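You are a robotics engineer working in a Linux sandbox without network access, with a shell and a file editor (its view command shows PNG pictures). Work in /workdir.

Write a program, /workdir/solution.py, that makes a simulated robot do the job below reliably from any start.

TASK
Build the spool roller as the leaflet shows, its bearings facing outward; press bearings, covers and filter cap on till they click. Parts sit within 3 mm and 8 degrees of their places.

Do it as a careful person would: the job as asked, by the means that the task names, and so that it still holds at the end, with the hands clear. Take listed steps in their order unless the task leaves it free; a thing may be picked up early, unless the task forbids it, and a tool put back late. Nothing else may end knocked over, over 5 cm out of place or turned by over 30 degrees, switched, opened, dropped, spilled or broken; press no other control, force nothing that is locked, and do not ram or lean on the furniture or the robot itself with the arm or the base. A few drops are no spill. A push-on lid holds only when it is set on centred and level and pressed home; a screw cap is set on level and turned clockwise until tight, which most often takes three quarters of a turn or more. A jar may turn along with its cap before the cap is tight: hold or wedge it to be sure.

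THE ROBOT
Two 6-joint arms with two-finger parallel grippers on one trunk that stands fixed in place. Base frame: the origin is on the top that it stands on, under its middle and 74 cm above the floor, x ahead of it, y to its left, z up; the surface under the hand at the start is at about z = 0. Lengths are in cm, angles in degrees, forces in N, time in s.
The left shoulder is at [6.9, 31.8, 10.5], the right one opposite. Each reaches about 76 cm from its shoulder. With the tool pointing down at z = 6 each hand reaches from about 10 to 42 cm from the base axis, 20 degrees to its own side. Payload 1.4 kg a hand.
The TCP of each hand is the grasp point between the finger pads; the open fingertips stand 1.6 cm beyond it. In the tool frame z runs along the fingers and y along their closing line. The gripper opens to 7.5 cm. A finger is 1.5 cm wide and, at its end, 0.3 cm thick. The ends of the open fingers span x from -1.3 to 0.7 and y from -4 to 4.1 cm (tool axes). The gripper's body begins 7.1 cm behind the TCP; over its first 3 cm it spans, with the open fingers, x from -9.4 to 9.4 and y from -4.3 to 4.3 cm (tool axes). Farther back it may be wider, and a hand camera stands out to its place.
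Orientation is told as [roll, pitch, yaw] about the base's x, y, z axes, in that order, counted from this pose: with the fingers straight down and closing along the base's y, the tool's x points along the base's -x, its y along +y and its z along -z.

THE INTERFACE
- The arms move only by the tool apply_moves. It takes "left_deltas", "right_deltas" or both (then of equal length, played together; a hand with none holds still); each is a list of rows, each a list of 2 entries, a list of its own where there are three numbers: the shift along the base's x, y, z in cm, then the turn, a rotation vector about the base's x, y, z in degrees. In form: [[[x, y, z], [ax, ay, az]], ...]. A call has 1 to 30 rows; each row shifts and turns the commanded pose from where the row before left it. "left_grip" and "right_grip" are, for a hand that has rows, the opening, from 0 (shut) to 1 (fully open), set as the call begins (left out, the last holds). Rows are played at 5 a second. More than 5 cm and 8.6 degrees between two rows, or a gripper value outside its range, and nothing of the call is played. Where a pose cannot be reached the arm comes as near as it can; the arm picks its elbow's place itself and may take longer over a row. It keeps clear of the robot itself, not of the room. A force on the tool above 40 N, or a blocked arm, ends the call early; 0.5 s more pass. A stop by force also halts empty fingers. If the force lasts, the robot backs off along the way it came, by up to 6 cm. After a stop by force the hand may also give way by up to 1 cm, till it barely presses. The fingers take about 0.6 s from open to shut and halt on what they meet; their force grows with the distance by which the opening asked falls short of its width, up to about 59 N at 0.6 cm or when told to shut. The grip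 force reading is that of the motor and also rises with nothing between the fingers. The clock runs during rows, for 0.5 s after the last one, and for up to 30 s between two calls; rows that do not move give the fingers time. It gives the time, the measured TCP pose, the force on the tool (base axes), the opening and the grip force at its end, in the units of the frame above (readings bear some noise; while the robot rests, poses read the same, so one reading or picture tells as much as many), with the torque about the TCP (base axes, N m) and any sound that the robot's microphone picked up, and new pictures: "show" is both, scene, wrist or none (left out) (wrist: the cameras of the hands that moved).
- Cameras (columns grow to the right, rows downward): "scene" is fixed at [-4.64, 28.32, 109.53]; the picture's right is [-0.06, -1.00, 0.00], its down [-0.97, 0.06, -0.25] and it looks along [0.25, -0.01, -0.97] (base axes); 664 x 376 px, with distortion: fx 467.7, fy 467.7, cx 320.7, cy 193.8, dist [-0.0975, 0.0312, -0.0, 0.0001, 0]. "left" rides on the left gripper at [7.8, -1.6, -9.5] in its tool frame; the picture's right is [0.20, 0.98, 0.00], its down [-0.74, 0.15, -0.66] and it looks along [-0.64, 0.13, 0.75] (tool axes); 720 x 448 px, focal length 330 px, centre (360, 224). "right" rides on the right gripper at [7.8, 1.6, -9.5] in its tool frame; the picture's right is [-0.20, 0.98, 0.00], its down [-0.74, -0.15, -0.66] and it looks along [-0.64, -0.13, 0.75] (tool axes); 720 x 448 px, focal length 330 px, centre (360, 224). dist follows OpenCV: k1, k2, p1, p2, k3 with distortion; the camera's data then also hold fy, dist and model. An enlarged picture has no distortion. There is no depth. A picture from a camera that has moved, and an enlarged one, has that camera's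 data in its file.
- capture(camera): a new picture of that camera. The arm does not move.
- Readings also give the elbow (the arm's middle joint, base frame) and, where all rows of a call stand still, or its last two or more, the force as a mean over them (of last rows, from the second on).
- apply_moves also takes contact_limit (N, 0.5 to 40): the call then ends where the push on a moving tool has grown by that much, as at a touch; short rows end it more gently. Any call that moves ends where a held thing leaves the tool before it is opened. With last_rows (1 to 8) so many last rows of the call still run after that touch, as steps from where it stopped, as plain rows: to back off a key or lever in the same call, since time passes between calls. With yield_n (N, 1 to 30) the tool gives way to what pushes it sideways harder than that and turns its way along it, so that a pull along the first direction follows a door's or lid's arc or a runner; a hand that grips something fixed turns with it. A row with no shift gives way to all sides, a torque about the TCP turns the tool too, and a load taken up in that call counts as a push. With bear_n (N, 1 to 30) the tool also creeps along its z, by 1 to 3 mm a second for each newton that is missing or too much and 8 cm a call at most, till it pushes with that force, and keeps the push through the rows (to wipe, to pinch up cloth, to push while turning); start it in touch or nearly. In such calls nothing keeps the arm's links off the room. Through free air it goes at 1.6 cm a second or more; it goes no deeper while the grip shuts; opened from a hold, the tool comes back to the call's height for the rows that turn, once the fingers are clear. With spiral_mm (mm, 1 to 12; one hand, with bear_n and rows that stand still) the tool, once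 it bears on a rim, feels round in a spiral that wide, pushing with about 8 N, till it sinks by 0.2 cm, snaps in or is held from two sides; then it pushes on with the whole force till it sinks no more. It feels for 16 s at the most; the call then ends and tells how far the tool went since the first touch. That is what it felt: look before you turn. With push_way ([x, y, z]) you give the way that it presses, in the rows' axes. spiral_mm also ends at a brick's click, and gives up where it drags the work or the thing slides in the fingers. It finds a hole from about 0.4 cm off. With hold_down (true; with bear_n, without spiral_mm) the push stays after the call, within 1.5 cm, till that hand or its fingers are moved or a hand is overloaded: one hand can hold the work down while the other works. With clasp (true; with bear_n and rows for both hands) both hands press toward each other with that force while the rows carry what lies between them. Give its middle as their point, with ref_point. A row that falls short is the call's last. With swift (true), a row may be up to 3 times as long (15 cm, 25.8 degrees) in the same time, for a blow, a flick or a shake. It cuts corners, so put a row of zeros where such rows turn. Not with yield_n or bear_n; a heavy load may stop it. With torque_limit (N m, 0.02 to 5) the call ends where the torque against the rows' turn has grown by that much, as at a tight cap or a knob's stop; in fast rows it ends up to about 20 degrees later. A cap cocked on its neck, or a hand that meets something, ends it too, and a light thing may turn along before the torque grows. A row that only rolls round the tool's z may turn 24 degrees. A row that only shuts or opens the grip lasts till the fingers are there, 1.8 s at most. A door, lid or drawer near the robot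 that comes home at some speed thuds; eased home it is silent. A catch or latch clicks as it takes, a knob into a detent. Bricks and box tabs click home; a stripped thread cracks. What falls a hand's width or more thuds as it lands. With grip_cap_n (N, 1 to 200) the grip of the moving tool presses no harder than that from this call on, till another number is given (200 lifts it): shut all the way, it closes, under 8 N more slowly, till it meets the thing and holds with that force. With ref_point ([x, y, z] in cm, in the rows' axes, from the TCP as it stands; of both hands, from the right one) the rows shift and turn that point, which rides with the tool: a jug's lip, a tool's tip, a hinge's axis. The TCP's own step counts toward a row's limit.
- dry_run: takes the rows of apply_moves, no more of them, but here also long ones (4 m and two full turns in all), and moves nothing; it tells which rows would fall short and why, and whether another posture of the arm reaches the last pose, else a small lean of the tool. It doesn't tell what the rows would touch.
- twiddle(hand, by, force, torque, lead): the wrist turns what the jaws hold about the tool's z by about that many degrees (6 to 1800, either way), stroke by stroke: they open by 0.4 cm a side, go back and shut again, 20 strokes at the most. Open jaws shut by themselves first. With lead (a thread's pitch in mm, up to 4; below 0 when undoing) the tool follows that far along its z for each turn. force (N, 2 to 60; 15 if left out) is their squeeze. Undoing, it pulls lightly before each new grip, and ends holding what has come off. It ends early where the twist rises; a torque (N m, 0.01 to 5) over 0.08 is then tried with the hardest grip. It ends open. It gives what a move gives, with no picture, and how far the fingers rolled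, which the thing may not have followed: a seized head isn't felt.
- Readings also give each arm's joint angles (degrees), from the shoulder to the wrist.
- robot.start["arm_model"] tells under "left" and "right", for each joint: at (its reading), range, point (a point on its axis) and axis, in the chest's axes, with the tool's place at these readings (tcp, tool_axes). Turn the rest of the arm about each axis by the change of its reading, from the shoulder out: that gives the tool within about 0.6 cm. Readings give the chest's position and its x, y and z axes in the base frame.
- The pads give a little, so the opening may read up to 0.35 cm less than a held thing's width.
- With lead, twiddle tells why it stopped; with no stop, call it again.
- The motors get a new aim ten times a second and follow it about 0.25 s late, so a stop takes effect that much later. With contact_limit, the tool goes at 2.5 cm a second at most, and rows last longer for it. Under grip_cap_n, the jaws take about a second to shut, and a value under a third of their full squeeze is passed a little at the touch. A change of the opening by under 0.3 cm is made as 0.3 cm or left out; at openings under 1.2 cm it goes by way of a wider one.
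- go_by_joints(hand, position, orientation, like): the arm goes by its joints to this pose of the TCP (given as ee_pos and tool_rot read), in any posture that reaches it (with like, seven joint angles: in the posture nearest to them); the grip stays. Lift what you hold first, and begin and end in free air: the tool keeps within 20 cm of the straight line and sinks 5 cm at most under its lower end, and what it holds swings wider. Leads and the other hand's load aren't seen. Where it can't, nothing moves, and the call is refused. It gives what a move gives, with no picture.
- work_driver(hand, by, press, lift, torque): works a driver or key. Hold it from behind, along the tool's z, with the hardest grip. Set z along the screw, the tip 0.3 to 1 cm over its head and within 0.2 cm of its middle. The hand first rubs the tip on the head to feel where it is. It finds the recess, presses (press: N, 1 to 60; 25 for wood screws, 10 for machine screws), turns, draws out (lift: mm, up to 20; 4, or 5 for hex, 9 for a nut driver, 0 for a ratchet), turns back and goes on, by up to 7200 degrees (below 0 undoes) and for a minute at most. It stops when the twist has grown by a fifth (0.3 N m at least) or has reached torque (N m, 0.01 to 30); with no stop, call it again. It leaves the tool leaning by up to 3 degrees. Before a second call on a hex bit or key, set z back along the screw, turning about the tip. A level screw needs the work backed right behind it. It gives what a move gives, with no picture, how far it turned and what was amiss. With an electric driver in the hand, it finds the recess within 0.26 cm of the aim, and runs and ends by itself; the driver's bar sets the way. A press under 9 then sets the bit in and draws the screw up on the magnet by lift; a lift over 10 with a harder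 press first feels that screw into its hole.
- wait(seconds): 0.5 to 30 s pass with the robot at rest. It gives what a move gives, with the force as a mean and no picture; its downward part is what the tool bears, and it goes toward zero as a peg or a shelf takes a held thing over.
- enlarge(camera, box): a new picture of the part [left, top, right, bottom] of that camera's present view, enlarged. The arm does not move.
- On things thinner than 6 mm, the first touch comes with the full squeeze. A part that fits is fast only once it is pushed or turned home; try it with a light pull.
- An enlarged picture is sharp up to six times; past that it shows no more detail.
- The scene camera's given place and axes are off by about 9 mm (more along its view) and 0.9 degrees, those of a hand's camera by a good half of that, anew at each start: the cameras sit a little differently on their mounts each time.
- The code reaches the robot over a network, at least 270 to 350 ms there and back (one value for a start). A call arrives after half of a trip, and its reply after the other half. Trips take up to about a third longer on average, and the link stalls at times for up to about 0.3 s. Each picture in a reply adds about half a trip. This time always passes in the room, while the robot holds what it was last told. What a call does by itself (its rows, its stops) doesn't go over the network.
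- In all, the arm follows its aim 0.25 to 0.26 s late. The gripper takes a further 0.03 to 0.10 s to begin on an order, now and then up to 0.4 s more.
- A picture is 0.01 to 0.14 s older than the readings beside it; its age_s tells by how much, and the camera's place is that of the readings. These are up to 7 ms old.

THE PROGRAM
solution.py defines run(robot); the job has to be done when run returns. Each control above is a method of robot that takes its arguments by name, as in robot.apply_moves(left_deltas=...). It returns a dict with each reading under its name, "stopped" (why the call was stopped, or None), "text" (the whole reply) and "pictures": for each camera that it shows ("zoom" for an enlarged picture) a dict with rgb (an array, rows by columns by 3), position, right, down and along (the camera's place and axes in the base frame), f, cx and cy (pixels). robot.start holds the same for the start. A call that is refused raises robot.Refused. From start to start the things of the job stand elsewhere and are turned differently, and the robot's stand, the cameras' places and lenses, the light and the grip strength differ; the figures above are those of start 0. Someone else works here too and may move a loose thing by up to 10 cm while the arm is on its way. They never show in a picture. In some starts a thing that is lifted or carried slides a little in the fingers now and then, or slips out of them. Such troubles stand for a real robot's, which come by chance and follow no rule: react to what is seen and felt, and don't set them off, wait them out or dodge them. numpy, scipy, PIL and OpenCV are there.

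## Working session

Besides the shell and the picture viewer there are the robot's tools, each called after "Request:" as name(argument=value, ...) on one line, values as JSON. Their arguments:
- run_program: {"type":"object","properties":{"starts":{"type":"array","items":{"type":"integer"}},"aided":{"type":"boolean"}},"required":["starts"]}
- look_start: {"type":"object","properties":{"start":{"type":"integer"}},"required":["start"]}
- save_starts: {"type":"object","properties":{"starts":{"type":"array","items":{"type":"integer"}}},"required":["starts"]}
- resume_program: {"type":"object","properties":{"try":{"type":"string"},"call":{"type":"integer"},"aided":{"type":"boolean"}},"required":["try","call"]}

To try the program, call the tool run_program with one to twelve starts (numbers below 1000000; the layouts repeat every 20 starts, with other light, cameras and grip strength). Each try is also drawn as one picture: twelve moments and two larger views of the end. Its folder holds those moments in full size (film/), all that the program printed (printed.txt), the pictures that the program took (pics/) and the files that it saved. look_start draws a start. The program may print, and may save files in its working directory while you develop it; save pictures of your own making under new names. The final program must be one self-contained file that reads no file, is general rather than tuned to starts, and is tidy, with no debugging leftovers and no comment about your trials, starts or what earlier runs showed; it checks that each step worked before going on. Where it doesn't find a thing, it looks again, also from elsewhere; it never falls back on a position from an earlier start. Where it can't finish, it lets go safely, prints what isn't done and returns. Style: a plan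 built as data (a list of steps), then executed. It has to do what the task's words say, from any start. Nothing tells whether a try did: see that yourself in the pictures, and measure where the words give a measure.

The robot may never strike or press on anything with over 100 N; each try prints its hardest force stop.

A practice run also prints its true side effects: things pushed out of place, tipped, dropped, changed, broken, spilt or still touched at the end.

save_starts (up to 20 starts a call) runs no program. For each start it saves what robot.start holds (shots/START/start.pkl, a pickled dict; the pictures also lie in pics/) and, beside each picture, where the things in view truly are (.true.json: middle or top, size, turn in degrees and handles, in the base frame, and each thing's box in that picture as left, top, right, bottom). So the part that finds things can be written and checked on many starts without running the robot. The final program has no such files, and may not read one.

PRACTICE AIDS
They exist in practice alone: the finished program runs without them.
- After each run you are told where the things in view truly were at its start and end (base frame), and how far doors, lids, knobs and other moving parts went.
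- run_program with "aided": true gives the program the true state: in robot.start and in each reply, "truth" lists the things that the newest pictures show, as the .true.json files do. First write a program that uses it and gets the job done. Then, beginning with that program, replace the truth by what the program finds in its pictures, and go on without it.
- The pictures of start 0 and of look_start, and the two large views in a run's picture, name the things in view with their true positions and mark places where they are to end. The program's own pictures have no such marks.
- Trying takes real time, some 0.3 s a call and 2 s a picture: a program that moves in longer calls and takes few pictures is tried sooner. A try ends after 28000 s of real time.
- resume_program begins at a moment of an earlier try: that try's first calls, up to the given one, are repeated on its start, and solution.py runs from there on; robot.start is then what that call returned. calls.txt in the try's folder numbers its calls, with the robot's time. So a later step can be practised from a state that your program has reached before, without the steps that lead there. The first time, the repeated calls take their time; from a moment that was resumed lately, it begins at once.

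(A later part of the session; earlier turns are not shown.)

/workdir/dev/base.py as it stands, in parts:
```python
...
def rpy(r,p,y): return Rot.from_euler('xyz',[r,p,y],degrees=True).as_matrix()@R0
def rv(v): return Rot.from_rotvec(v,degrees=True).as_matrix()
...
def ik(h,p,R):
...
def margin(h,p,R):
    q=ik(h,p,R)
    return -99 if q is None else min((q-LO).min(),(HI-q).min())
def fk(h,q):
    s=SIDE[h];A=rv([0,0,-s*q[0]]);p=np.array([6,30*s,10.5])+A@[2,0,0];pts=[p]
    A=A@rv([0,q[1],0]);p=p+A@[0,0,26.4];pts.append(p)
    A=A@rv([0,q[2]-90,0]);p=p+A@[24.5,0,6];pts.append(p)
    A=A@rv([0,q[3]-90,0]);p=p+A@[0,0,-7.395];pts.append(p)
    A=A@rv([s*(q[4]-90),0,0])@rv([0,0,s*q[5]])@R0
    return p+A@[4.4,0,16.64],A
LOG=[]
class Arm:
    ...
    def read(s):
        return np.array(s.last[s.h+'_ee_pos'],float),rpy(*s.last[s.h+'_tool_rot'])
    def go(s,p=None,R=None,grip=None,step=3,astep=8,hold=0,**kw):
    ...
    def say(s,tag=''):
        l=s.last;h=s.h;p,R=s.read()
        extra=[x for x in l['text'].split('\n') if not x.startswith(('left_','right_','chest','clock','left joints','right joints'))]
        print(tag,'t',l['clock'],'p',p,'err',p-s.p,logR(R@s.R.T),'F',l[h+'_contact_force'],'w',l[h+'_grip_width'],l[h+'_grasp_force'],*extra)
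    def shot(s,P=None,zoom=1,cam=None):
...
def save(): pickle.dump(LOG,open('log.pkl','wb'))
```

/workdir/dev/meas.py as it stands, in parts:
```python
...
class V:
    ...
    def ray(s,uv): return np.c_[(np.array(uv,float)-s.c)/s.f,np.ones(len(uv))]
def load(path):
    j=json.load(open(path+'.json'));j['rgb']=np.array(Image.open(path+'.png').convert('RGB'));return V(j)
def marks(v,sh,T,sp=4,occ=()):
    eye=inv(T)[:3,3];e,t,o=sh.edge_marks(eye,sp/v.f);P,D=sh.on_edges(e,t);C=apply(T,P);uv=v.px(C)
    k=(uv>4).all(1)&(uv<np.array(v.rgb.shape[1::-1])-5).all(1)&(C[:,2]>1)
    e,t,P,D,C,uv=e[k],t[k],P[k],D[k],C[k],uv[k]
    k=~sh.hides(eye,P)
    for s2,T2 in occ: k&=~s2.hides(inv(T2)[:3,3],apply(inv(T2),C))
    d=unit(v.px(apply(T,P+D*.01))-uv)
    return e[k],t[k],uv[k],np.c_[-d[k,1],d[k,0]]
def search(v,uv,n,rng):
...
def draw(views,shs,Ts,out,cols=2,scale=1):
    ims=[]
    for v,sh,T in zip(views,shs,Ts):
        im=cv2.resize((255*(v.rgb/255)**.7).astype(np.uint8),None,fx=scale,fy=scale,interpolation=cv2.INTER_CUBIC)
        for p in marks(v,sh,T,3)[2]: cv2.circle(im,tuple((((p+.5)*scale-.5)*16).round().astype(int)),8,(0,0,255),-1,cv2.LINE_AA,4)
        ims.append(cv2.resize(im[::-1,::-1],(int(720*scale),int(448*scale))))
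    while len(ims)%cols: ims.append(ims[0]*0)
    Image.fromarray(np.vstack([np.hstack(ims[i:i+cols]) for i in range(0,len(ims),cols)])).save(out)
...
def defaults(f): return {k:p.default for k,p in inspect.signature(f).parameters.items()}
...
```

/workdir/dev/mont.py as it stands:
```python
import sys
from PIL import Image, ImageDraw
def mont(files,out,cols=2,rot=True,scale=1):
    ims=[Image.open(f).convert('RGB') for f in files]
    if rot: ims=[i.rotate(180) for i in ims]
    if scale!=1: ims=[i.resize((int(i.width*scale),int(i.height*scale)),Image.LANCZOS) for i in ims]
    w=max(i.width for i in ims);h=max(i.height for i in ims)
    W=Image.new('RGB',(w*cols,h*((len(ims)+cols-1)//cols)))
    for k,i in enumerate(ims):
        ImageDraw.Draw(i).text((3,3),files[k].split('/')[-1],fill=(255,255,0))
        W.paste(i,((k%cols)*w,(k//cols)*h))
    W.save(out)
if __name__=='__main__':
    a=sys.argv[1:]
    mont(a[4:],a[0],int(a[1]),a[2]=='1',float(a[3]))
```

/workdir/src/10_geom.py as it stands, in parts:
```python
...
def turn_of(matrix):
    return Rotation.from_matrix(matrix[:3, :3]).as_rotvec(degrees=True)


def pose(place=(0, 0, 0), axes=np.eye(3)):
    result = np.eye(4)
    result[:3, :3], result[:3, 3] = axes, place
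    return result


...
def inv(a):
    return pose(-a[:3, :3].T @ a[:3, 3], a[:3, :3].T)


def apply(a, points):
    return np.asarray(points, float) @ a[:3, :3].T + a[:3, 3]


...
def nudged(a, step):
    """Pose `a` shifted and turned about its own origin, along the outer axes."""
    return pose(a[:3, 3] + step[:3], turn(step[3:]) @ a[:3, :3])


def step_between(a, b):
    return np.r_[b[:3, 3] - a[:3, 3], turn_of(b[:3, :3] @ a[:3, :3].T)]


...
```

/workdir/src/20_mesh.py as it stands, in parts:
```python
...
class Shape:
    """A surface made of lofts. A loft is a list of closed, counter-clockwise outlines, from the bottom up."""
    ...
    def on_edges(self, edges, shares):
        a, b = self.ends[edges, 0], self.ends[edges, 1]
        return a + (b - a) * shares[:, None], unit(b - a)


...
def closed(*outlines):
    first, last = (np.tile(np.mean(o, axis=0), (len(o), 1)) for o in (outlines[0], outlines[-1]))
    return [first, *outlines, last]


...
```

View /tmp/a.png

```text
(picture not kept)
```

```bash
cd /workdir
cat dev/base.py > solution.py; cat >> solution.py <<'EOF'
def gj(A,p,R,**kw):
    q0=ik(A.h,A.p,A.R);q1=ik(A.h,p,R);print('gj',q1,margin(A.h,p,R))
    for t in np.linspace(0,1,5)[1:]: A.go(*fk(A.h,q0+(q1-q0)*t),**kw)
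def run(robot):
    L=Arm(robot,'left');R=Arm(robot,'right');LOG.append(robot.start)
    L.go([20,8,13],rpy(0,0,-20),grip=.1,hold=3)
    Rr=rpy(0,-90,70)@rv([0,0,-90]);tip=np.array([20,8,11.4])
    R.go([22,-20,14],rpy(0,0,30))
    for g in (1,.6,.25,0):
        R.go(grip=g,hold=4);R.say('grip');R.shot();R.shot(R.p+R.R@[0,0,0],2.5)
    R.go(grip=1)
    gj(R,tip-Rr@[3,0,9],Rr)
    R.go(tip-Rr@[3,0,5]+[0,0,2],hold=2);R.shot();R.shot(tip+[0,0,1.5],3)
    R.go(tip-Rr@[5,0,2.5],hold=2);R.shot(tip+[0,0,1],4)
    for g in (1,.6,.25,0):
        L.go(grip=g,hold=4) if g<1 else (R.go(tip-Rr@[3,0,9]),gj(R,[22,-20,14],rpy(0,0,30)),L.go([14,10,13],rpy(0,0,-90),grip=1,hold=3))
        L.say('grip');L.shot();L.shot(L.p,2.5)
    LOG.append('fine')
    L.go([24.5,20,8],rpy(0,0,-90),grip=1,hold=3);L.say();L.shot([28,20,1],1.7)
    for i in range(3): L.go(hold=5);L.say('hold')
    for ax in range(3):
        for d in [.1]*6+[-.1]*8:
            L.go(L.p+np.eye(3)[ax]*d,hold=2);L.say('step%d %+.1f'%(ax,d));L.shot([28,20,1],1.7)
    save()
EOF
```

```text
(no output)
```

Request:
run_program(starts=[3], aided=true)

```text
start 3: the program ran to its end; ended at 141 s after 129 calls; force stops 0; side effects: none; picture: runs/005_start3/film.png
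truly, at the start (base frame, cm): roller cheek middle [22.4, 52.6, 1.8], turned 0.0 degrees; roller cheek middle [38.6, 46.0, 2.5], turned -49.0 degrees; filter cup middle [36.8, 60.0, 2.2], turned -90.0 degrees; felt plug middle [21.6, 46.2, 2.1], turned 171.0 degrees; skate bearing middle [24.3, 7.6, 2.0], turned -91.0 degrees; skate bearing middle [24.2, 1.9, 2.0], turned -91.0 degrees; bearing cover middle [30.2, -9.4, 1.5], turned -115.0 degrees; skate bearing middle [24.1, -3.8, 2.0], turned -91.0 degrees; skate bearing middle [24.0, -9.5, 2.0], turned -91.0 degrees; bearing cover middle [41.9, 4.6, 1.7], turned 171.0 degrees; filter cap middle [27.3, 63.5, 2.0], turned -16.0 degrees; blue shorts middle [43.9, -27.2, 3.2], its own corners (two of the hem, then the upper outer ends) [[39.9, -32.0, 0.1], [50.9, -30.1, 0.1], [52.6, -32.3, 2.6], [39.6, -36.3, 0.5]], the middle of its top edge [52.4, -28.0, 4.5], 19% lying open; cheek board middle [30.8, 51.5, 0.8], turned -90.0 degrees; yellow t-shirt middle [42.9, 77.6, 3.5], its own corners (two of the hem, then the upper outer ends) [[36.9, 75.2, 0.1], [42.0, 79.9, 0.1], [53.5, 76.5, 0.1], [45.4, 73.7, 0.1]], the middle of its top edge [44.5, 75.5, 7.7], 17% lying open; bearing board middle [30.6, -1.0, 1.0], turned -91.0 degrees; roller base middle [28.8, 26.0, 2.3], turned -90.0 degrees
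truly, at the end (base frame, cm): roller cheek middle [22.4, 52.6, 1.8], turned 0.0 degrees; roller cheek middle [38.6, 46.0, 2.5], turned -49.0 degrees; filter cup middle [36.8, 60.0, 2.2], turned -90.0 degrees; felt plug middle [21.6, 46.2, 2.1], turned 171.0 degrees; skate bearing middle [24.6, 9.3, 2.0], turned -92.0 degrees; skate bearing middle [24.5, 3.7, 2.0], turned -110.0 degrees; bearing cover middle [30.1, -7.9, 1.5], turned -116.0 degrees; skate bearing middle [22.4, 0.3, 1.2], turned -75.0 degrees; skate bearing middle [23.9, -7.8, 2.0], turned -92.0 degrees; bearing cover middle [42.3, 5.4, 1.7], turned 164.0 degrees; filter cap middle [27.3, 63.5, 2.0], turned -16.0 degrees; roller base middle [28.8, 26.0, 2.3], turned -90.0 degrees; bearing board middle [30.7, 0.6, 1.0], turned -93.0 degrees; blue shorts middle [43.9, -27.2, 3.2], its own corners (two of the hem, then the upper outer ends) [[39.9, -32.0, 0.1], [50.9, -30.1, 0.1], [52.6, -32.3, 2.6], [39.6, -36.3, 0.5]], the middle of its top edge [52.4, -28.0, 4.5], 19% lying open; roller leaflet middle [60.3, 27.5, 13.3], turned -90.0 degrees; cheek board middle [30.8, 51.5, 0.8], turned -90.0 degrees
 p [30.33 18.75  7.97] err [ 6.03 -1.75 -0.03] [ 0.57 -0.25 70.1 ] F [-1.5, 0.0, -0.3] w 7.5 0.0
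step1 -0.1 t 101.5 p [30.33 18.64  7.98] err [ 6.03 -1.76 -0.02] [ 0.57 -0.25 70.  ] F [0.3, -0.6, 0.9] w 7.5 0.0
step1 -0.1 t 103.4 p [30.33 18.6   7.99] err [ 6.03 -1.7  -0.01] [ 0.48 -0.31 70.  ] F [-1.0, 0.0, -1.3] w 7.5 0.1
step1 -0.1 t 105.3 p [30.32 18.45  7.98] err [ 6.02 -1.75 -0.02] [ 0.42 -0.23 70.1 ] F [1.4, -0.3, -0.5] w 7.5 0.0
step1 -0.1 t 107.2 p [30.25 18.31  7.97] err [ 5.95 -1.79 -0.03] [ 0.42 -0.23 70.1 ] F [-1.8, 0.6, -0.4] w 7.5 0.1
step1 -0.1 t 109.1 p [30.29 18.28  7.98] err [ 5.99 -1.72 -0.02] [ 0.42 -0.23 70.1 ] F [-0.7, 1.3, -0.3] w 7.5 0.0
step1 -0.1 t 111.1 p [30.31 18.17  7.99] err [ 6.01 -1.73 -0.01] [ 0.33 -0.29 70.1 ] F [-0.6, 0.8, 0.0] w 7.5 0.1
step1 -0.1 t 113.0 p [30.35 18.07  8.02] err [ 6.05 -1.73  0.02] [ 0.33 -0.29 70.1 ] F [-0.6, 0.0, -0.4] w 7.5 0.0
step2 +0.1 t 114.9 p [30.44 18.04  8.1 ] err [ 6.14 -1.76  0.  ] [ 0.24 -0.35 70.1 ] F [-0.6, 1.2, -0.5] w 7.5 0.0
step2 +0.1 t 116.8 p [30.45 18.03  8.1 ] err [ 6.15 -1.77 -0.1 ] [ 0.24 -0.35 70.1 ] F [-0.4, 0.4, -0.8] w 7.5 0.1
step2 +0.1 t 118.8 p [30.49 18.    8.18] err [ 6.19 -1.8  -0.12] [ 0.24 -0.35 70.1 ] F [-0.9, 0.5, 0.4] w 7.5 0.2
step2 +0.1 t 120.7 p [30.47 18.04  8.26] err [ 6.17 -1.76 -0.14] [ 0.24 -0.35 70.1 ] F [-0.8, -0.4, 0.0] w 7.5 0.0
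step2 +0.1 t 122.7 p [30.38 18.05  8.29] err [ 6.08 -1.75 -0.21] [ 0.51 -0.17 70.1 ] F [-0.3, -0.4, 0.6] w 7.5 0.0
step2 +0.1 t 124.6 p [30.47 18.03  8.49] err [ 6.17 -1.77 -0.11] [ 0.33 -0.29 70.1 ] F [0.5, 0.4, -0.3] w 7.5 0.1
step2 -0.1 t 126.5 p [30.48 18.03  8.48] err [ 6.18 -1.77 -0.02] [ 0.33 -0.29 70.1 ] F [0.2, 0.0, 0.8] w 7.5 0.0
step2 -0.1 t 128.5 p [30.49 18.02  8.48] err [ 6.19 -1.78  0.08] [ 0.33 -0.29 70.1 ] F [0.2, -0.6, 0.2] w 7.5 0.1
step2 -0.1 t 130.4 p [30.47 18.03  8.4 ] err [ 6.17 -1.77  0.1 ] [ 0.24 -0.35 70.1 ] F [0.2, -0.6, 0.4] w 7.5 0.0
step2 -0.1 t 132.4 p [30.46 18.03  8.4 ] err [ 6.16 -1.77  0.2 ] [ 0.33 -0.29 70.1 ] F [0.9, -0.2, 0.2] w 7.5 0.1
step2 -0.1 t 134.3 p [30.51 17.97  8.34] err [ 6.21 -1.83  0.24] [ 0.16 -0.41 70.1 ] F [1.6, -0.7, 0.5] w 7.5 0.1
step2 -0.1 t 136.2 p [30.43 17.98  8.18] err [ 6.13 -1.82  0.18] [ 0.24 -0.35 70.1 ] F [0.2, -0.1, 0.6] w 7.5 0.1
step2 -0.1 t 138.1 p [30.45 17.97  7.96] err [ 6.15 -1.83  0.06] [ 0.24 -0.35 70.1 ] F [-0.2, -0.4, 1.0] w 7.5 0.1
step2 -0.1 t 140.1 p [30.43 18.01  7.84] err [ 6.13 -1.79  0.04] [ 0.33 -0.29 70.1 ] F [1.1, -0.3, 0.3] w 7.5 0.0
```

```bash
cd /workdir/runs/005_start3; head -38 printed.txt | cut -c1-230; ls pics/*.png | head -30 | tr '\n' ' '
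```

```text
grip t 9.2 p [ 22.   -19.98  13.81] err [ 0.    0.02 -0.19] [ 0.19 -0.12 -0.2 ] F [1.1, -0.1, 0.6] w 7.5 0.1
grip t 12.2 p [ 21.97 -20.01  13.9 ] err [-0.03 -0.01 -0.1 ] [ 0.37 -0.25 -0.2 ] F [0.9, 0.0, 0.5] w 4.51 0.1
grip t 15.2 p [ 21.94 -20.05  13.9 ] err [-0.06 -0.05 -0.1 ] [ 0.27 -0.07 -0.3 ] F [0.5, 0.4, 0.1] w 1.9 0.0
grip t 18.2 p [ 21.93 -20.03  13.89] err [-0.07 -0.03 -0.11] [ 0.32 -0.16 -0.2 ] F [-0.2, -0.3, -0.2] w 0.0 42.9
gj [ 95.98  10.03 177.96 -98.   115.98 -90.  ] -9.995649267867663
UNREACH [14.1   0.57 11.4 ] -9.995649267867663
gj [ 31.63  -8.53 109.05  79.48  90.     1.63] 8.516918711509533
grip t 40.2 p [27.49  6.16 12.36] err [13.49 -3.84 -0.64] [-13.11 -11.57  79.49] F [20.2, -2.6, -1.5] w 7.45 0.0 left hand out of reach, approached as far as the arm can: row 1 (row 1: the arm would meet the other arm; short by 0.
grip t 43.2 p [27.65  5.11 12.44] err [13.65 -4.89 -0.56] [-15.54 -10.03  79.44] F [17.9, -4.4, -3.6] w 4.56 0.6
grip t 46.2 p [27.62  4.66 12.7 ] err [13.62 -5.34 -0.3 ] [-16.21 -10.28  77.89] F [18.5, -3.7, -1.9] w 1.88 1.3
grip t 49.2 p [20.58  7.36 12.87] err [ 6.58 -2.64 -0.13] [-1.25 -0.63 70.49] F [1.6, -1.6, 1.0] w 0.0 43.1
 t 52.8 p [30.34 18.22  7.85] err [ 5.84 -1.78 -0.15] [ 0.8  -0.22 70.2 ] F [-1.1, 0.2, -0.9] w 7.5 0.0
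hold t 55.4 p [30.35 18.21  7.85] err [ 5.85 -1.79 -0.15] [ 0.74 -0.13 70.2 ] F [-0.7, 0.3, -1.8] w 7.5 0.1
hold t 57.4 p [30.36 18.21  7.85] err [ 5.86 -1.79 -0.15] [ 0.74 -0.13 70.2 ] F [-1.5, 0.3, 0.6] w 7.5 0.0
hold t 59.5 p [30.37 18.21  7.86] err [ 5.87 -1.79 -0.14] [ 0.74 -0.13 70.2 ] F [-0.3, 1.2, -1.1] w 7.5 0.1
step0 +0.1 t 61.0 p [30.42 18.2   7.87] err [ 5.82 -1.8  -0.13] [ 0.65 -0.19 70.2 ] F [-1.2, 0.2, -0.1] w 7.5 0.1
step0 +0.1 t 62.9 p [30.49 18.16  7.89] err [ 5.79 -1.84 -0.11] [ 0.57 -0.25 70.2 ] F [-0.8, -0.2, -0.3] w 7.5 0.1
step0 +0.1 t 64.8 p [30.72 18.15  7.88] err [ 5.92 -1.85 -0.12] [ 0.48 -0.31 70.2 ] F [-1.7, 0.3, 0.0] w 7.5 0.0
step0 +0.1 t 66.8 p [30.86 18.21  7.9 ] err [ 5.96 -1.79 -0.1 ] [ 0.48 -0.31 70.2 ] F [-0.8, -0.3, -0.3] w 7.5 0.0
step0 +0.1 t 68.7 p [30.99 18.22  7.94] err [ 5.99 -1.78 -0.06] [ 0.39 -0.37 70.2 ] F [-1.6, -0.3, -0.7] w 7.5 0.2
step0 +0.1 t 70.6 p [31.14 18.17  7.91] err [ 6.04 -1.83 -0.09] [ 0.39 -0.37 70.1 ] F [-0.7, 0.8, -0.6] w 7.5 0.0
step0 -0.1 t 72.5 p [31.14 18.16  7.91] err [ 6.14 -1.84 -0.09] [ 0.31 -0.44 70.1 ] F [0.7, -0.9, 0.7] w 7.5 0.1
step0 -0.1 t 74.5 p [31.08 18.16  7.86] err [ 6.18 -1.84 -0.14] [ 0.39 -0.37 70.1 ] F [0.2, 0.4, 0.1] w 7.5 0.2
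step0 -0.1 t 76.4 p [30.89 18.26  7.83] err [ 6.09 -1.74 -0.17] [ 0.65 -0.19 70.1 ] F [-0.3, 0.5, -0.9] w 7.5 0.0
step0 -0.1 t 78.3 p [30.86 18.22  7.87] err [ 6.16 -1.78 -0.13] [ 0.57 -0.25 70.  ] F [0.4, -0.5, -0.4] w 7.5 0.1
step0 -0.1 t 80.2 p [30.73 18.27  7.9 ] err [ 6.13 -1.73 -0.1 ] [ 0.48 -0.31 70.  ] F [1.1, -0.5, -0.5] w 7.5 0.1
step0 -0.1 t 82.2 p [30.65 18.22  7.95] err [ 6.15 -1.78 -0.05] [ 0.48 -0.31 70.1 ] F [0.2, 0.2, 0.2] w 7.5 0.0
step0 -0.1 t 84.1 p [30.64 18.22  7.95] err [ 6.24 -1.78 -0.05] [ 0.48 -0.31 70.1 ] F [0.8, -0.4, 0.3] w 7.5 0.0
step0 -0.1 t 86.0 p [30.48 18.26  7.92] err [ 6.18 -1.74 -0.08] [ 0.57 -0.25 70.1 ] F [1.2, 0.4, 0.4] w 7.5 0.0
step1 +0.1 t 88.0 p [30.4  18.31  7.93] err [ 6.1  -1.79 -0.07] [ 0.57 -0.25 70.1 ] F [0.6, -0.1, -0.2] w 7.5 0.0
step1 +0.1 t 89.9 p [30.4  18.31  7.93] err [ 6.1  -1.89 -0.07] [ 0.57 -0.25 70.1 ] F [0.9, -0.2, 0.4] w 7.5 0.0
step1 +0.1 t 91.8 p [30.33 18.45  7.89] err [ 6.03 -1.85 -0.11] [ 0.65 -0.19 70.2 ] F [1.5, 0.8, 0.5] w 7.5 0.1
step1 +0.1 t 93.8 p [30.35 18.5   7.88] err [ 6.05 -1.9  -0.12] [ 0.65 -0.19 70.1 ] F [0.5, -0.9, 0.2] w 7.5 0.0
step1 +0.1 t 95.7 p [30.37 18.62  7.94] err [ 6.07 -1.88 -0.06] [ 0.57 -0.25 70.2 ] F [1.4, -0.6, 0.3] w 7.5 0.1
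step1 +0.1 t 97.6 p [30.33 18.76  7.97] err [ 6.03 -1.84 -0.03] [ 0.57 -0.25 70.1 ] F [1.1, -0.4, -0.2] w 7.5 0.0
step1 -0.1 t 99.5 p [30.33 18.75  7.97] err [ 6.03 -1.75 -0.03] [ 0.57 -0.25 70.1 ] F [-1.5, 0.0, -0.3] w 7.5 0.0
step1 -0.1 t 101.5 p [30.33 18.64  7.98] err [ 6.03 -1.76 -0.02] [ 0.57 -0.25 70.  ] F [0.3, -0.6, 0.9] w 7.5 0.0
step1 -0.1 t 103.4 p [30.33 18.6   7.99] err [ 6.03 -1.7  -0.01] [ 0.48 -0.31 70.  ] F [-1.0, 0.0, -1.3] w 7.5 0.1
pics/000_left.png pics/000_right.png pics/000_scene.png pics/005_right.png pics/006_zoom.png pics/009_right.png pics/010_zoom.png pics/012_right.png pics/013_zoom.png pics/016_right.png pics/017_zoom.png pics/024_right.png pics/025_zoom.png pics/028_zoom.png pics/036_left.png pics/037_zoom.png pics/040_left.png pics/041_zoom.png pics/043_left.png pics/044_zoom.png pics/047_left.png pics/048_zoom.png pics/050_zoom.png pics/057_zoom.png pics/059_zoom.png pics/061_zoom.png pics/064_zoom.png pics/066_zoom.png pics/068_zoom.png pics/071_zoom.png 
```

View /workdir/runs/005_start3/film.png

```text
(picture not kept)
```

```bash
cd /workdir/runs/005_start3; grep "other arm" printed.txt | cut -c100-; cd pics; python3 - <<'EOF'
import sys;sys.path.insert(0,'/workdir/dev')
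from mont import mont
from PIL import Image
import numpy as np
mont('005_right.png 009_right.png 010_zoom.png 013_zoom.png 024_right.png 025_zoom.png'.split(),'/tmp/a.png')
a=np.array(Image.open('/tmp/a.png'))/255;Image.fromarray((a**.6*255).astype('uint8')).save('/tmp/a.png')
EOF
```

```text
5] w 7.45 0.0 left hand out of reach, approached as far as the arm can: row 1 (row 1: the arm would meet the other arm; short by 0.7 cm and 8.0 degrees)
```

View /tmp/a.png

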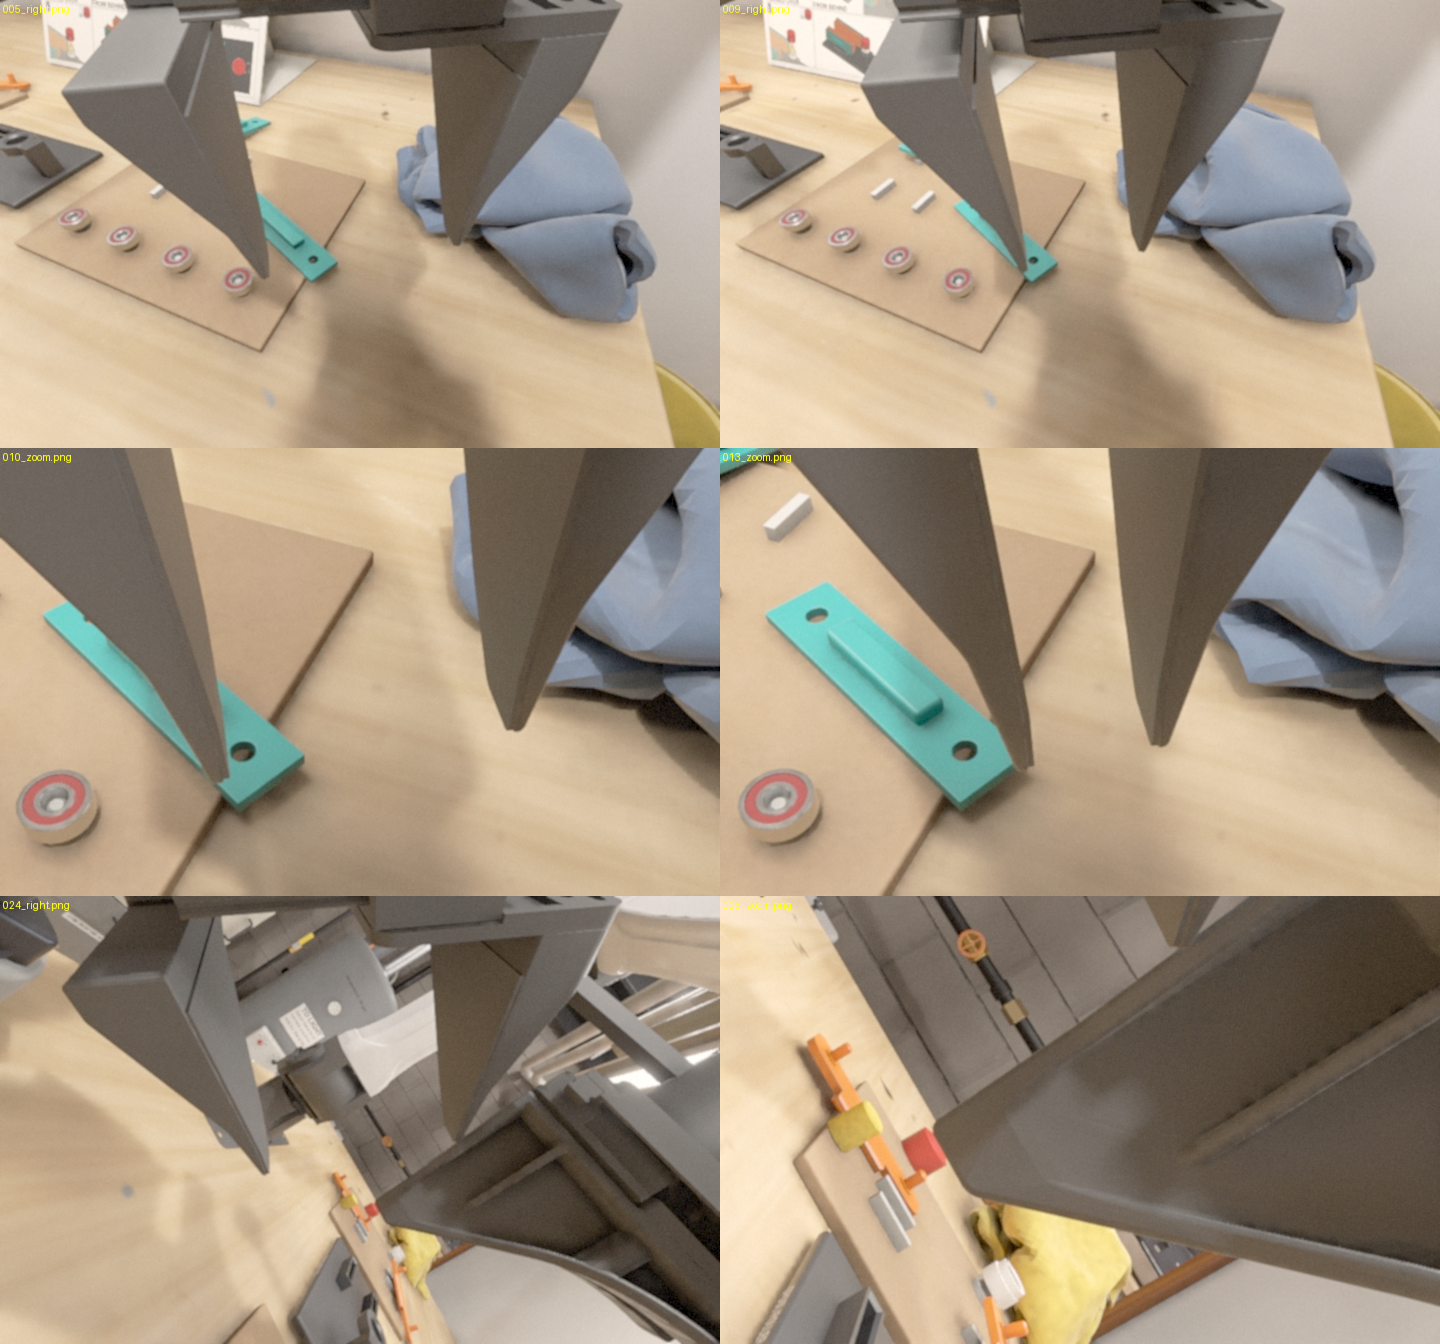

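```bash
cd /workdir; cat > /tmp/f1.py <<'EOF'
exec(open('/workdir/dev/meas.py').read())
R0=np.diag([-1.,1,-1])
def tool(r,h): return pose(r[h+'_ee_pos'],Rotation.from_euler('xyz',r[h+'_tool_rot'],degrees=True).as_matrix()@R0)
M={}
for h in('left','right'):
    a=[];fs=[]
    for s in range(20):
        st=pickle.load(open(f'/workdir/shots/{s}/start.pkl','rb'));v=V(st['pictures'][h]);a.append(inv(tool(st,h))@v.T);fs.append((v.f,*v.c))
    d=np.array([step_between(a[0],x) for x in a]);M[h]=nudged(a[0],d.mean(0))
    if __name__=='__main__': print(h,M[h][:3,3],turn_of(M[h]),d.std(0),np.array(fs).min(0),np.array(fs).max(0))
if __name__=='__main__':
  def tri(v,h,a,b):
    T=M[h];d=v.ray([719,447]-np.array([a,b],float)%[720,448])@T[:3,:3].T
    return T[:3,3],d
  for f,w,prs in(('005_right',7.5,[((269,277),(456,245)),((164,114),(522,77))]),('010_zoom',4.51,[((229,777),(509,729)),((224,733),(490,692))])):
    v=load('/workdir/runs/005_start3/pics/'+f)
    for a,b in prs:
        o,d=tri(v,'right',a,b);k=np.linalg.lstsq(np.c_[d[0],-d[1]],[0,w,0],rcond=None)[0];print(o+d[0]*k[0],o+d[1]*k[1])
  v=load('/workdir/runs/005_start3/pics/005_right')
  o,d=tri(v,'right',(440,205),(431,52));
  for y0 in(-.3,0,.3): print([o+x*(y0-3.75-o[1])/x[1] for x in d])
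  o,d=tri(v,'right',(229,238),(75,120));print([o+x*(xx-o[0])/x[0] for x,xx in zip(d,(.6,1.3))])
  o,d=tri(v,'right',(63,92),(160,84));print([o+x*(xx-o[0])/x[0] for x,xx in zip(d,(1.4,1.4))])
EOF
python3 /tmp/f1.py
```

```text
left [ 7.796 -1.607 -9.473] [-34.314 -27.95   74.71 ] [0.088 0.076 0.052 0.051 0.053 0.054] [329.5 359.5 223.5] [329.5 359.5 223.5]
right [ 7.787  1.614 -9.496] [-29.459 -36.227  96.833] [0.021 0.022 0.013 0.056 0.055 0.065] [329.5 359.5 223.5] [329.5 359.5 223.5]
[0.602 3.606 1.205] [ 0.608 -3.894  1.209]
[ 1.429  4.115 -6.112] [ 1.427 -3.385 -6.116]
[0.566 2.155 1.245] [ 0.568 -2.355  1.246]
[-0.397  2.157  1.396] [-0.359 -2.353  1.424]
[array([-1.636, -4.05 ,  1.165]), array([-5.295, -4.05 , -4.   ])]
[array([-1.137, -3.75 ,  0.601]), array([-4.602, -3.75 , -4.291])]
[array([-0.638, -3.45 ,  0.036]), array([-3.909, -3.45 , -4.582])]
[array([ 0.6  ,  4.332, -1.338]), array([ 1.3  ,  5.717, -6.105])]
[array([ 1.4  ,  5.529, -6.685]), array([ 1.4  ,  3.952, -6.671])]
```

```bash
cd /workdir; cat > /tmp/f2.py <<'EOF'
__name__='x';exec(open('/tmp/f1.py').read())
from scipy.sparse import lil_matrix
def fingers(w,z0=1.5,z1=-1.0,z2=-5.5,f0=.5,f1=.75,f2=1.3,b0=-.45,b1=-1.8,b2=-5.2,i0=0.,i2=.2,o0=.25,o1=.6,o2=2.0,zb=.5,bb=-1.,zk=-2.5,bk=-2.9,ok=1.05):
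    L=[]
    zs=[z2,zk,z1,zb,z0];I=lambda z,a,b:np.interp(z,a,b)
    for s in(1,-1):
        rings=[]
        for z,b in zip(zs,[b2,bk,b1,bb,b0]):
            f=I(z,[z2,z1,z0],[f2,f1,f0]);i=w/2+I(z,[z2,z0],[i2,i0]);o=w/2+I(z,[z2,zk,z1,z0],[o2,ok,o1,o0])
            rings.append([(f,s*i,z),(f,s*o,z),(b,s*o,z),(b,s*i,z)][::s])
        L.append(closed(*rings)[1:])
    return Shape(*L)
G=[]
P5='/workdir/runs/005_start3/pics/';P4='/workdir/runs/004_start4/pics/'
G.append(('right',[(load(P5+n),w) for n,w in(('005_right',7.5),('006_zoom',7.5),('009_right',4.51),('010_zoom',4.51),('012_right',1.9),('013_zoom',1.9),('024_right',7.5))]))
G.append(('left',[(load(P4+n),w) for n,w in(('063_left',7.51),('065_left',4.51),('067_left',2.3),('006_zoom',7.51),('016_zoom',7.51),('028_zoom',7.51))]))
for s in range(20):
    for h in('left','right'): G.append((h,[(load(f'/workdir/shots/{s}/pics/000_{h}'),7.5)]))
d=defaults(fingers);del d['w']
def coarse(h,v,w):
    sh=fingers(w,**d);T=inv(M[h]);e,t,uv,n=marks(v,sh,T,6);P=sh.on_edges(e,t)[0]
    g=cv2.GaussianBlur(v.img.mean(2),(0,0),1.5);gx=cv2.Sobel(g,-1,1,0)/8;gy=cv2.Sobel(g,-1,0,1)/8
    S=np.stack(np.meshgrid(*[np.arange(-.8,.81,.06)]*3),-1).reshape(-1,3)
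    U=v.px(apply(T,P)[None]+S[:,None]).astype(np.float32)
    sc=np.minimum(np.abs(cv2.remap(gx,U[...,0],U[...,1],1)*n[:,0]+cv2.remap(gy,U[...,0],U[...,1],1)*n[:,1]),6).mean(1)
    return nudged(T,np.r_[S[sc.argmax()],0,0,0])
def step(idx,free,rng):
    nf=len(free);H=np.zeros((nf+6*len(idx),)*2);g=np.zeros(len(H));H[:nf,:nf]=np.eye(nf)*30;rs=[]
    for a,i in enumerate(idx):
        h,vs=G[i];T=Ts[i];ix=np.r_[:nf,nf+6*a:nf+6*a+6];rr=[]
        for v,w in vs:
            key=(w,tuple(d.values()),nf)
            if key not in C: C[key]=[fingers(w,**d)]+[fingers(w,**{**d,k:d[k]+1e-3}) for k in free]
            sh=C[key][0];e,t,uv,n=marks(v,sh,T);q,wt=search(v,uv,n,rng);P=sh.on_edges(e,t)[0]
            r=((uv-q)*n).sum(1);wt=wt/(1+(r/(rng/4))**2)
            J=[((v.px(apply(T,s.on_edges(e,t)[0]))-uv)*n).sum(1)/1e-3 if len(s.ends)==len(sh.ends) else r*0 for s in C[key][1:]]+[((v.px(apply(inv(nudged(inv(T),x*1e-3)),P))-uv)*n).sum(1)/1e-3 for x in np.eye(6)]
            J=np.array(J).T;H[np.ix_(ix,ix)]+=J.T@(J*wt[:,None]);g[ix]+=J.T@(r*wt);rr+=list(np.abs(r[wt>0]))
        W=np.diag(1/np.array([.3]*3+[.3]*3)**2);ix=ix[nf:];H[np.ix_(ix,ix)]+=W;g[ix]+=W@step_between(M[h],inv(T));rs.append(np.median(rr))
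    x=-np.linalg.solve(H,g)
    for j,k in enumerate(free): d[k]=round(float(d[k]+x[j]),4)
    for a,i in enumerate(idx): Ts[i]=inv(nudged(inv(Ts[i]),x[nf+6*a:nf+6*a+6]))
    return np.array(rs)
C={}
Ts=[coarse(h,*vs[0]) for h,vs in G[:2]]
for rng in(12,10,10,8,8,6,6,5,4,3,3,2,2): r=step([0,1],list(d),rng)
print(r,d)
Ts+=[coarse(h,*vs[0]) for h,vs in G[2:]]
for rng in(6,4,3): r=step(range(len(G)),[],rng)
for rng in(3,3,2,2,2,2): r=step(range(len(G)),list(d),rng)
print(r,d)
E=np.array([step_between(M[h],inv(T)) for (h,_),T in zip(G,Ts)]);print(E[[0,9,1,10]],E[2::2].mean(0),E[3::2].mean(0),E.std(0),sep='\n')
pickle.dump((d,Ts,M),open('/tmp/fing.pkl','wb'))
sel=[(0,0),(0,3),(1,2),(1,4)]
draw([G[a][1][b][0] for a,b in sel],[fingers(G[a][1][b][1],**d) for a,b in sel],[Ts[a] for a,b in sel],'/tmp/a.png')
EOF
time python3 /tmp/f2.py
```

```text
[0.385 0.315] {'z0': 1.0301, 'z1': -0.2566, 'z2': -4.9782, 'f0': 0.8369, 'f1': 0.7445, 'f2': 0.7631, 'b0': -0.0887, 'b1': -1.7286, 'b2': -5.8272, 'i0': -0.0415, 'i2': 0.2926, 'o0': 0.2488, 'o1': 0.5412, 'o2': 2.1868, 'zb': 0.907, 'bb': -0.3887, 'zk': -1.5471, 'bk': -2.8438, 'ok': 0.7697}
[0.388 0.316 0.096 0.137 0.121 0.145 0.122 0.147 0.134 0.226 0.201 0.114 0.278 0.138 0.179 0.138 0.123 0.087 0.254 0.127 0.116 0.116 0.134 0.132 0.122 0.087 0.114 0.197
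 0.172 0.146 0.119 0.133 0.16  0.122 0.105 0.121 0.127 0.142 0.163 0.382 0.122 0.09 ] {'z0': 1.3238, 'z1': 0.062, 'z2': -4.76, 'f0': 0.725, 'f1': 0.6407, 'f2': 0.6608, 'b0': -0.2687, 'b1': -1.7857, 'b2': -6.0671, 'i0': -0.0479, 'i2': 0.3033, 'o0': 0.2415, 'o1': 0.5325, 'o2': 2.2263, 'zb': 1.24, 'bb': -0.4381, 'zk': -1.2347, 'bk': -2.933, 'ok': 0.7643}
[[ 0.336 -0.039  0.151 -0.419 -0.888 -0.436]
 [ 0.256  0.043  0.163 -0.209 -0.482 -0.144]
 [-0.564 -0.036  0.287 -0.323  0.493  0.04 ]
 [-0.583 -0.007  0.291 -0.22   0.593  0.121]]
[-0.042 -0.024 -0.092 -0.035 -0.02   0.046]
[ 0.051 -0.127  0.068 -0.02   0.031 -0.013]
[0.395 0.247 0.413 0.29  0.317 0.283]
real	0m12.751s
user	0m11.341s
sys	0m1.874s
```

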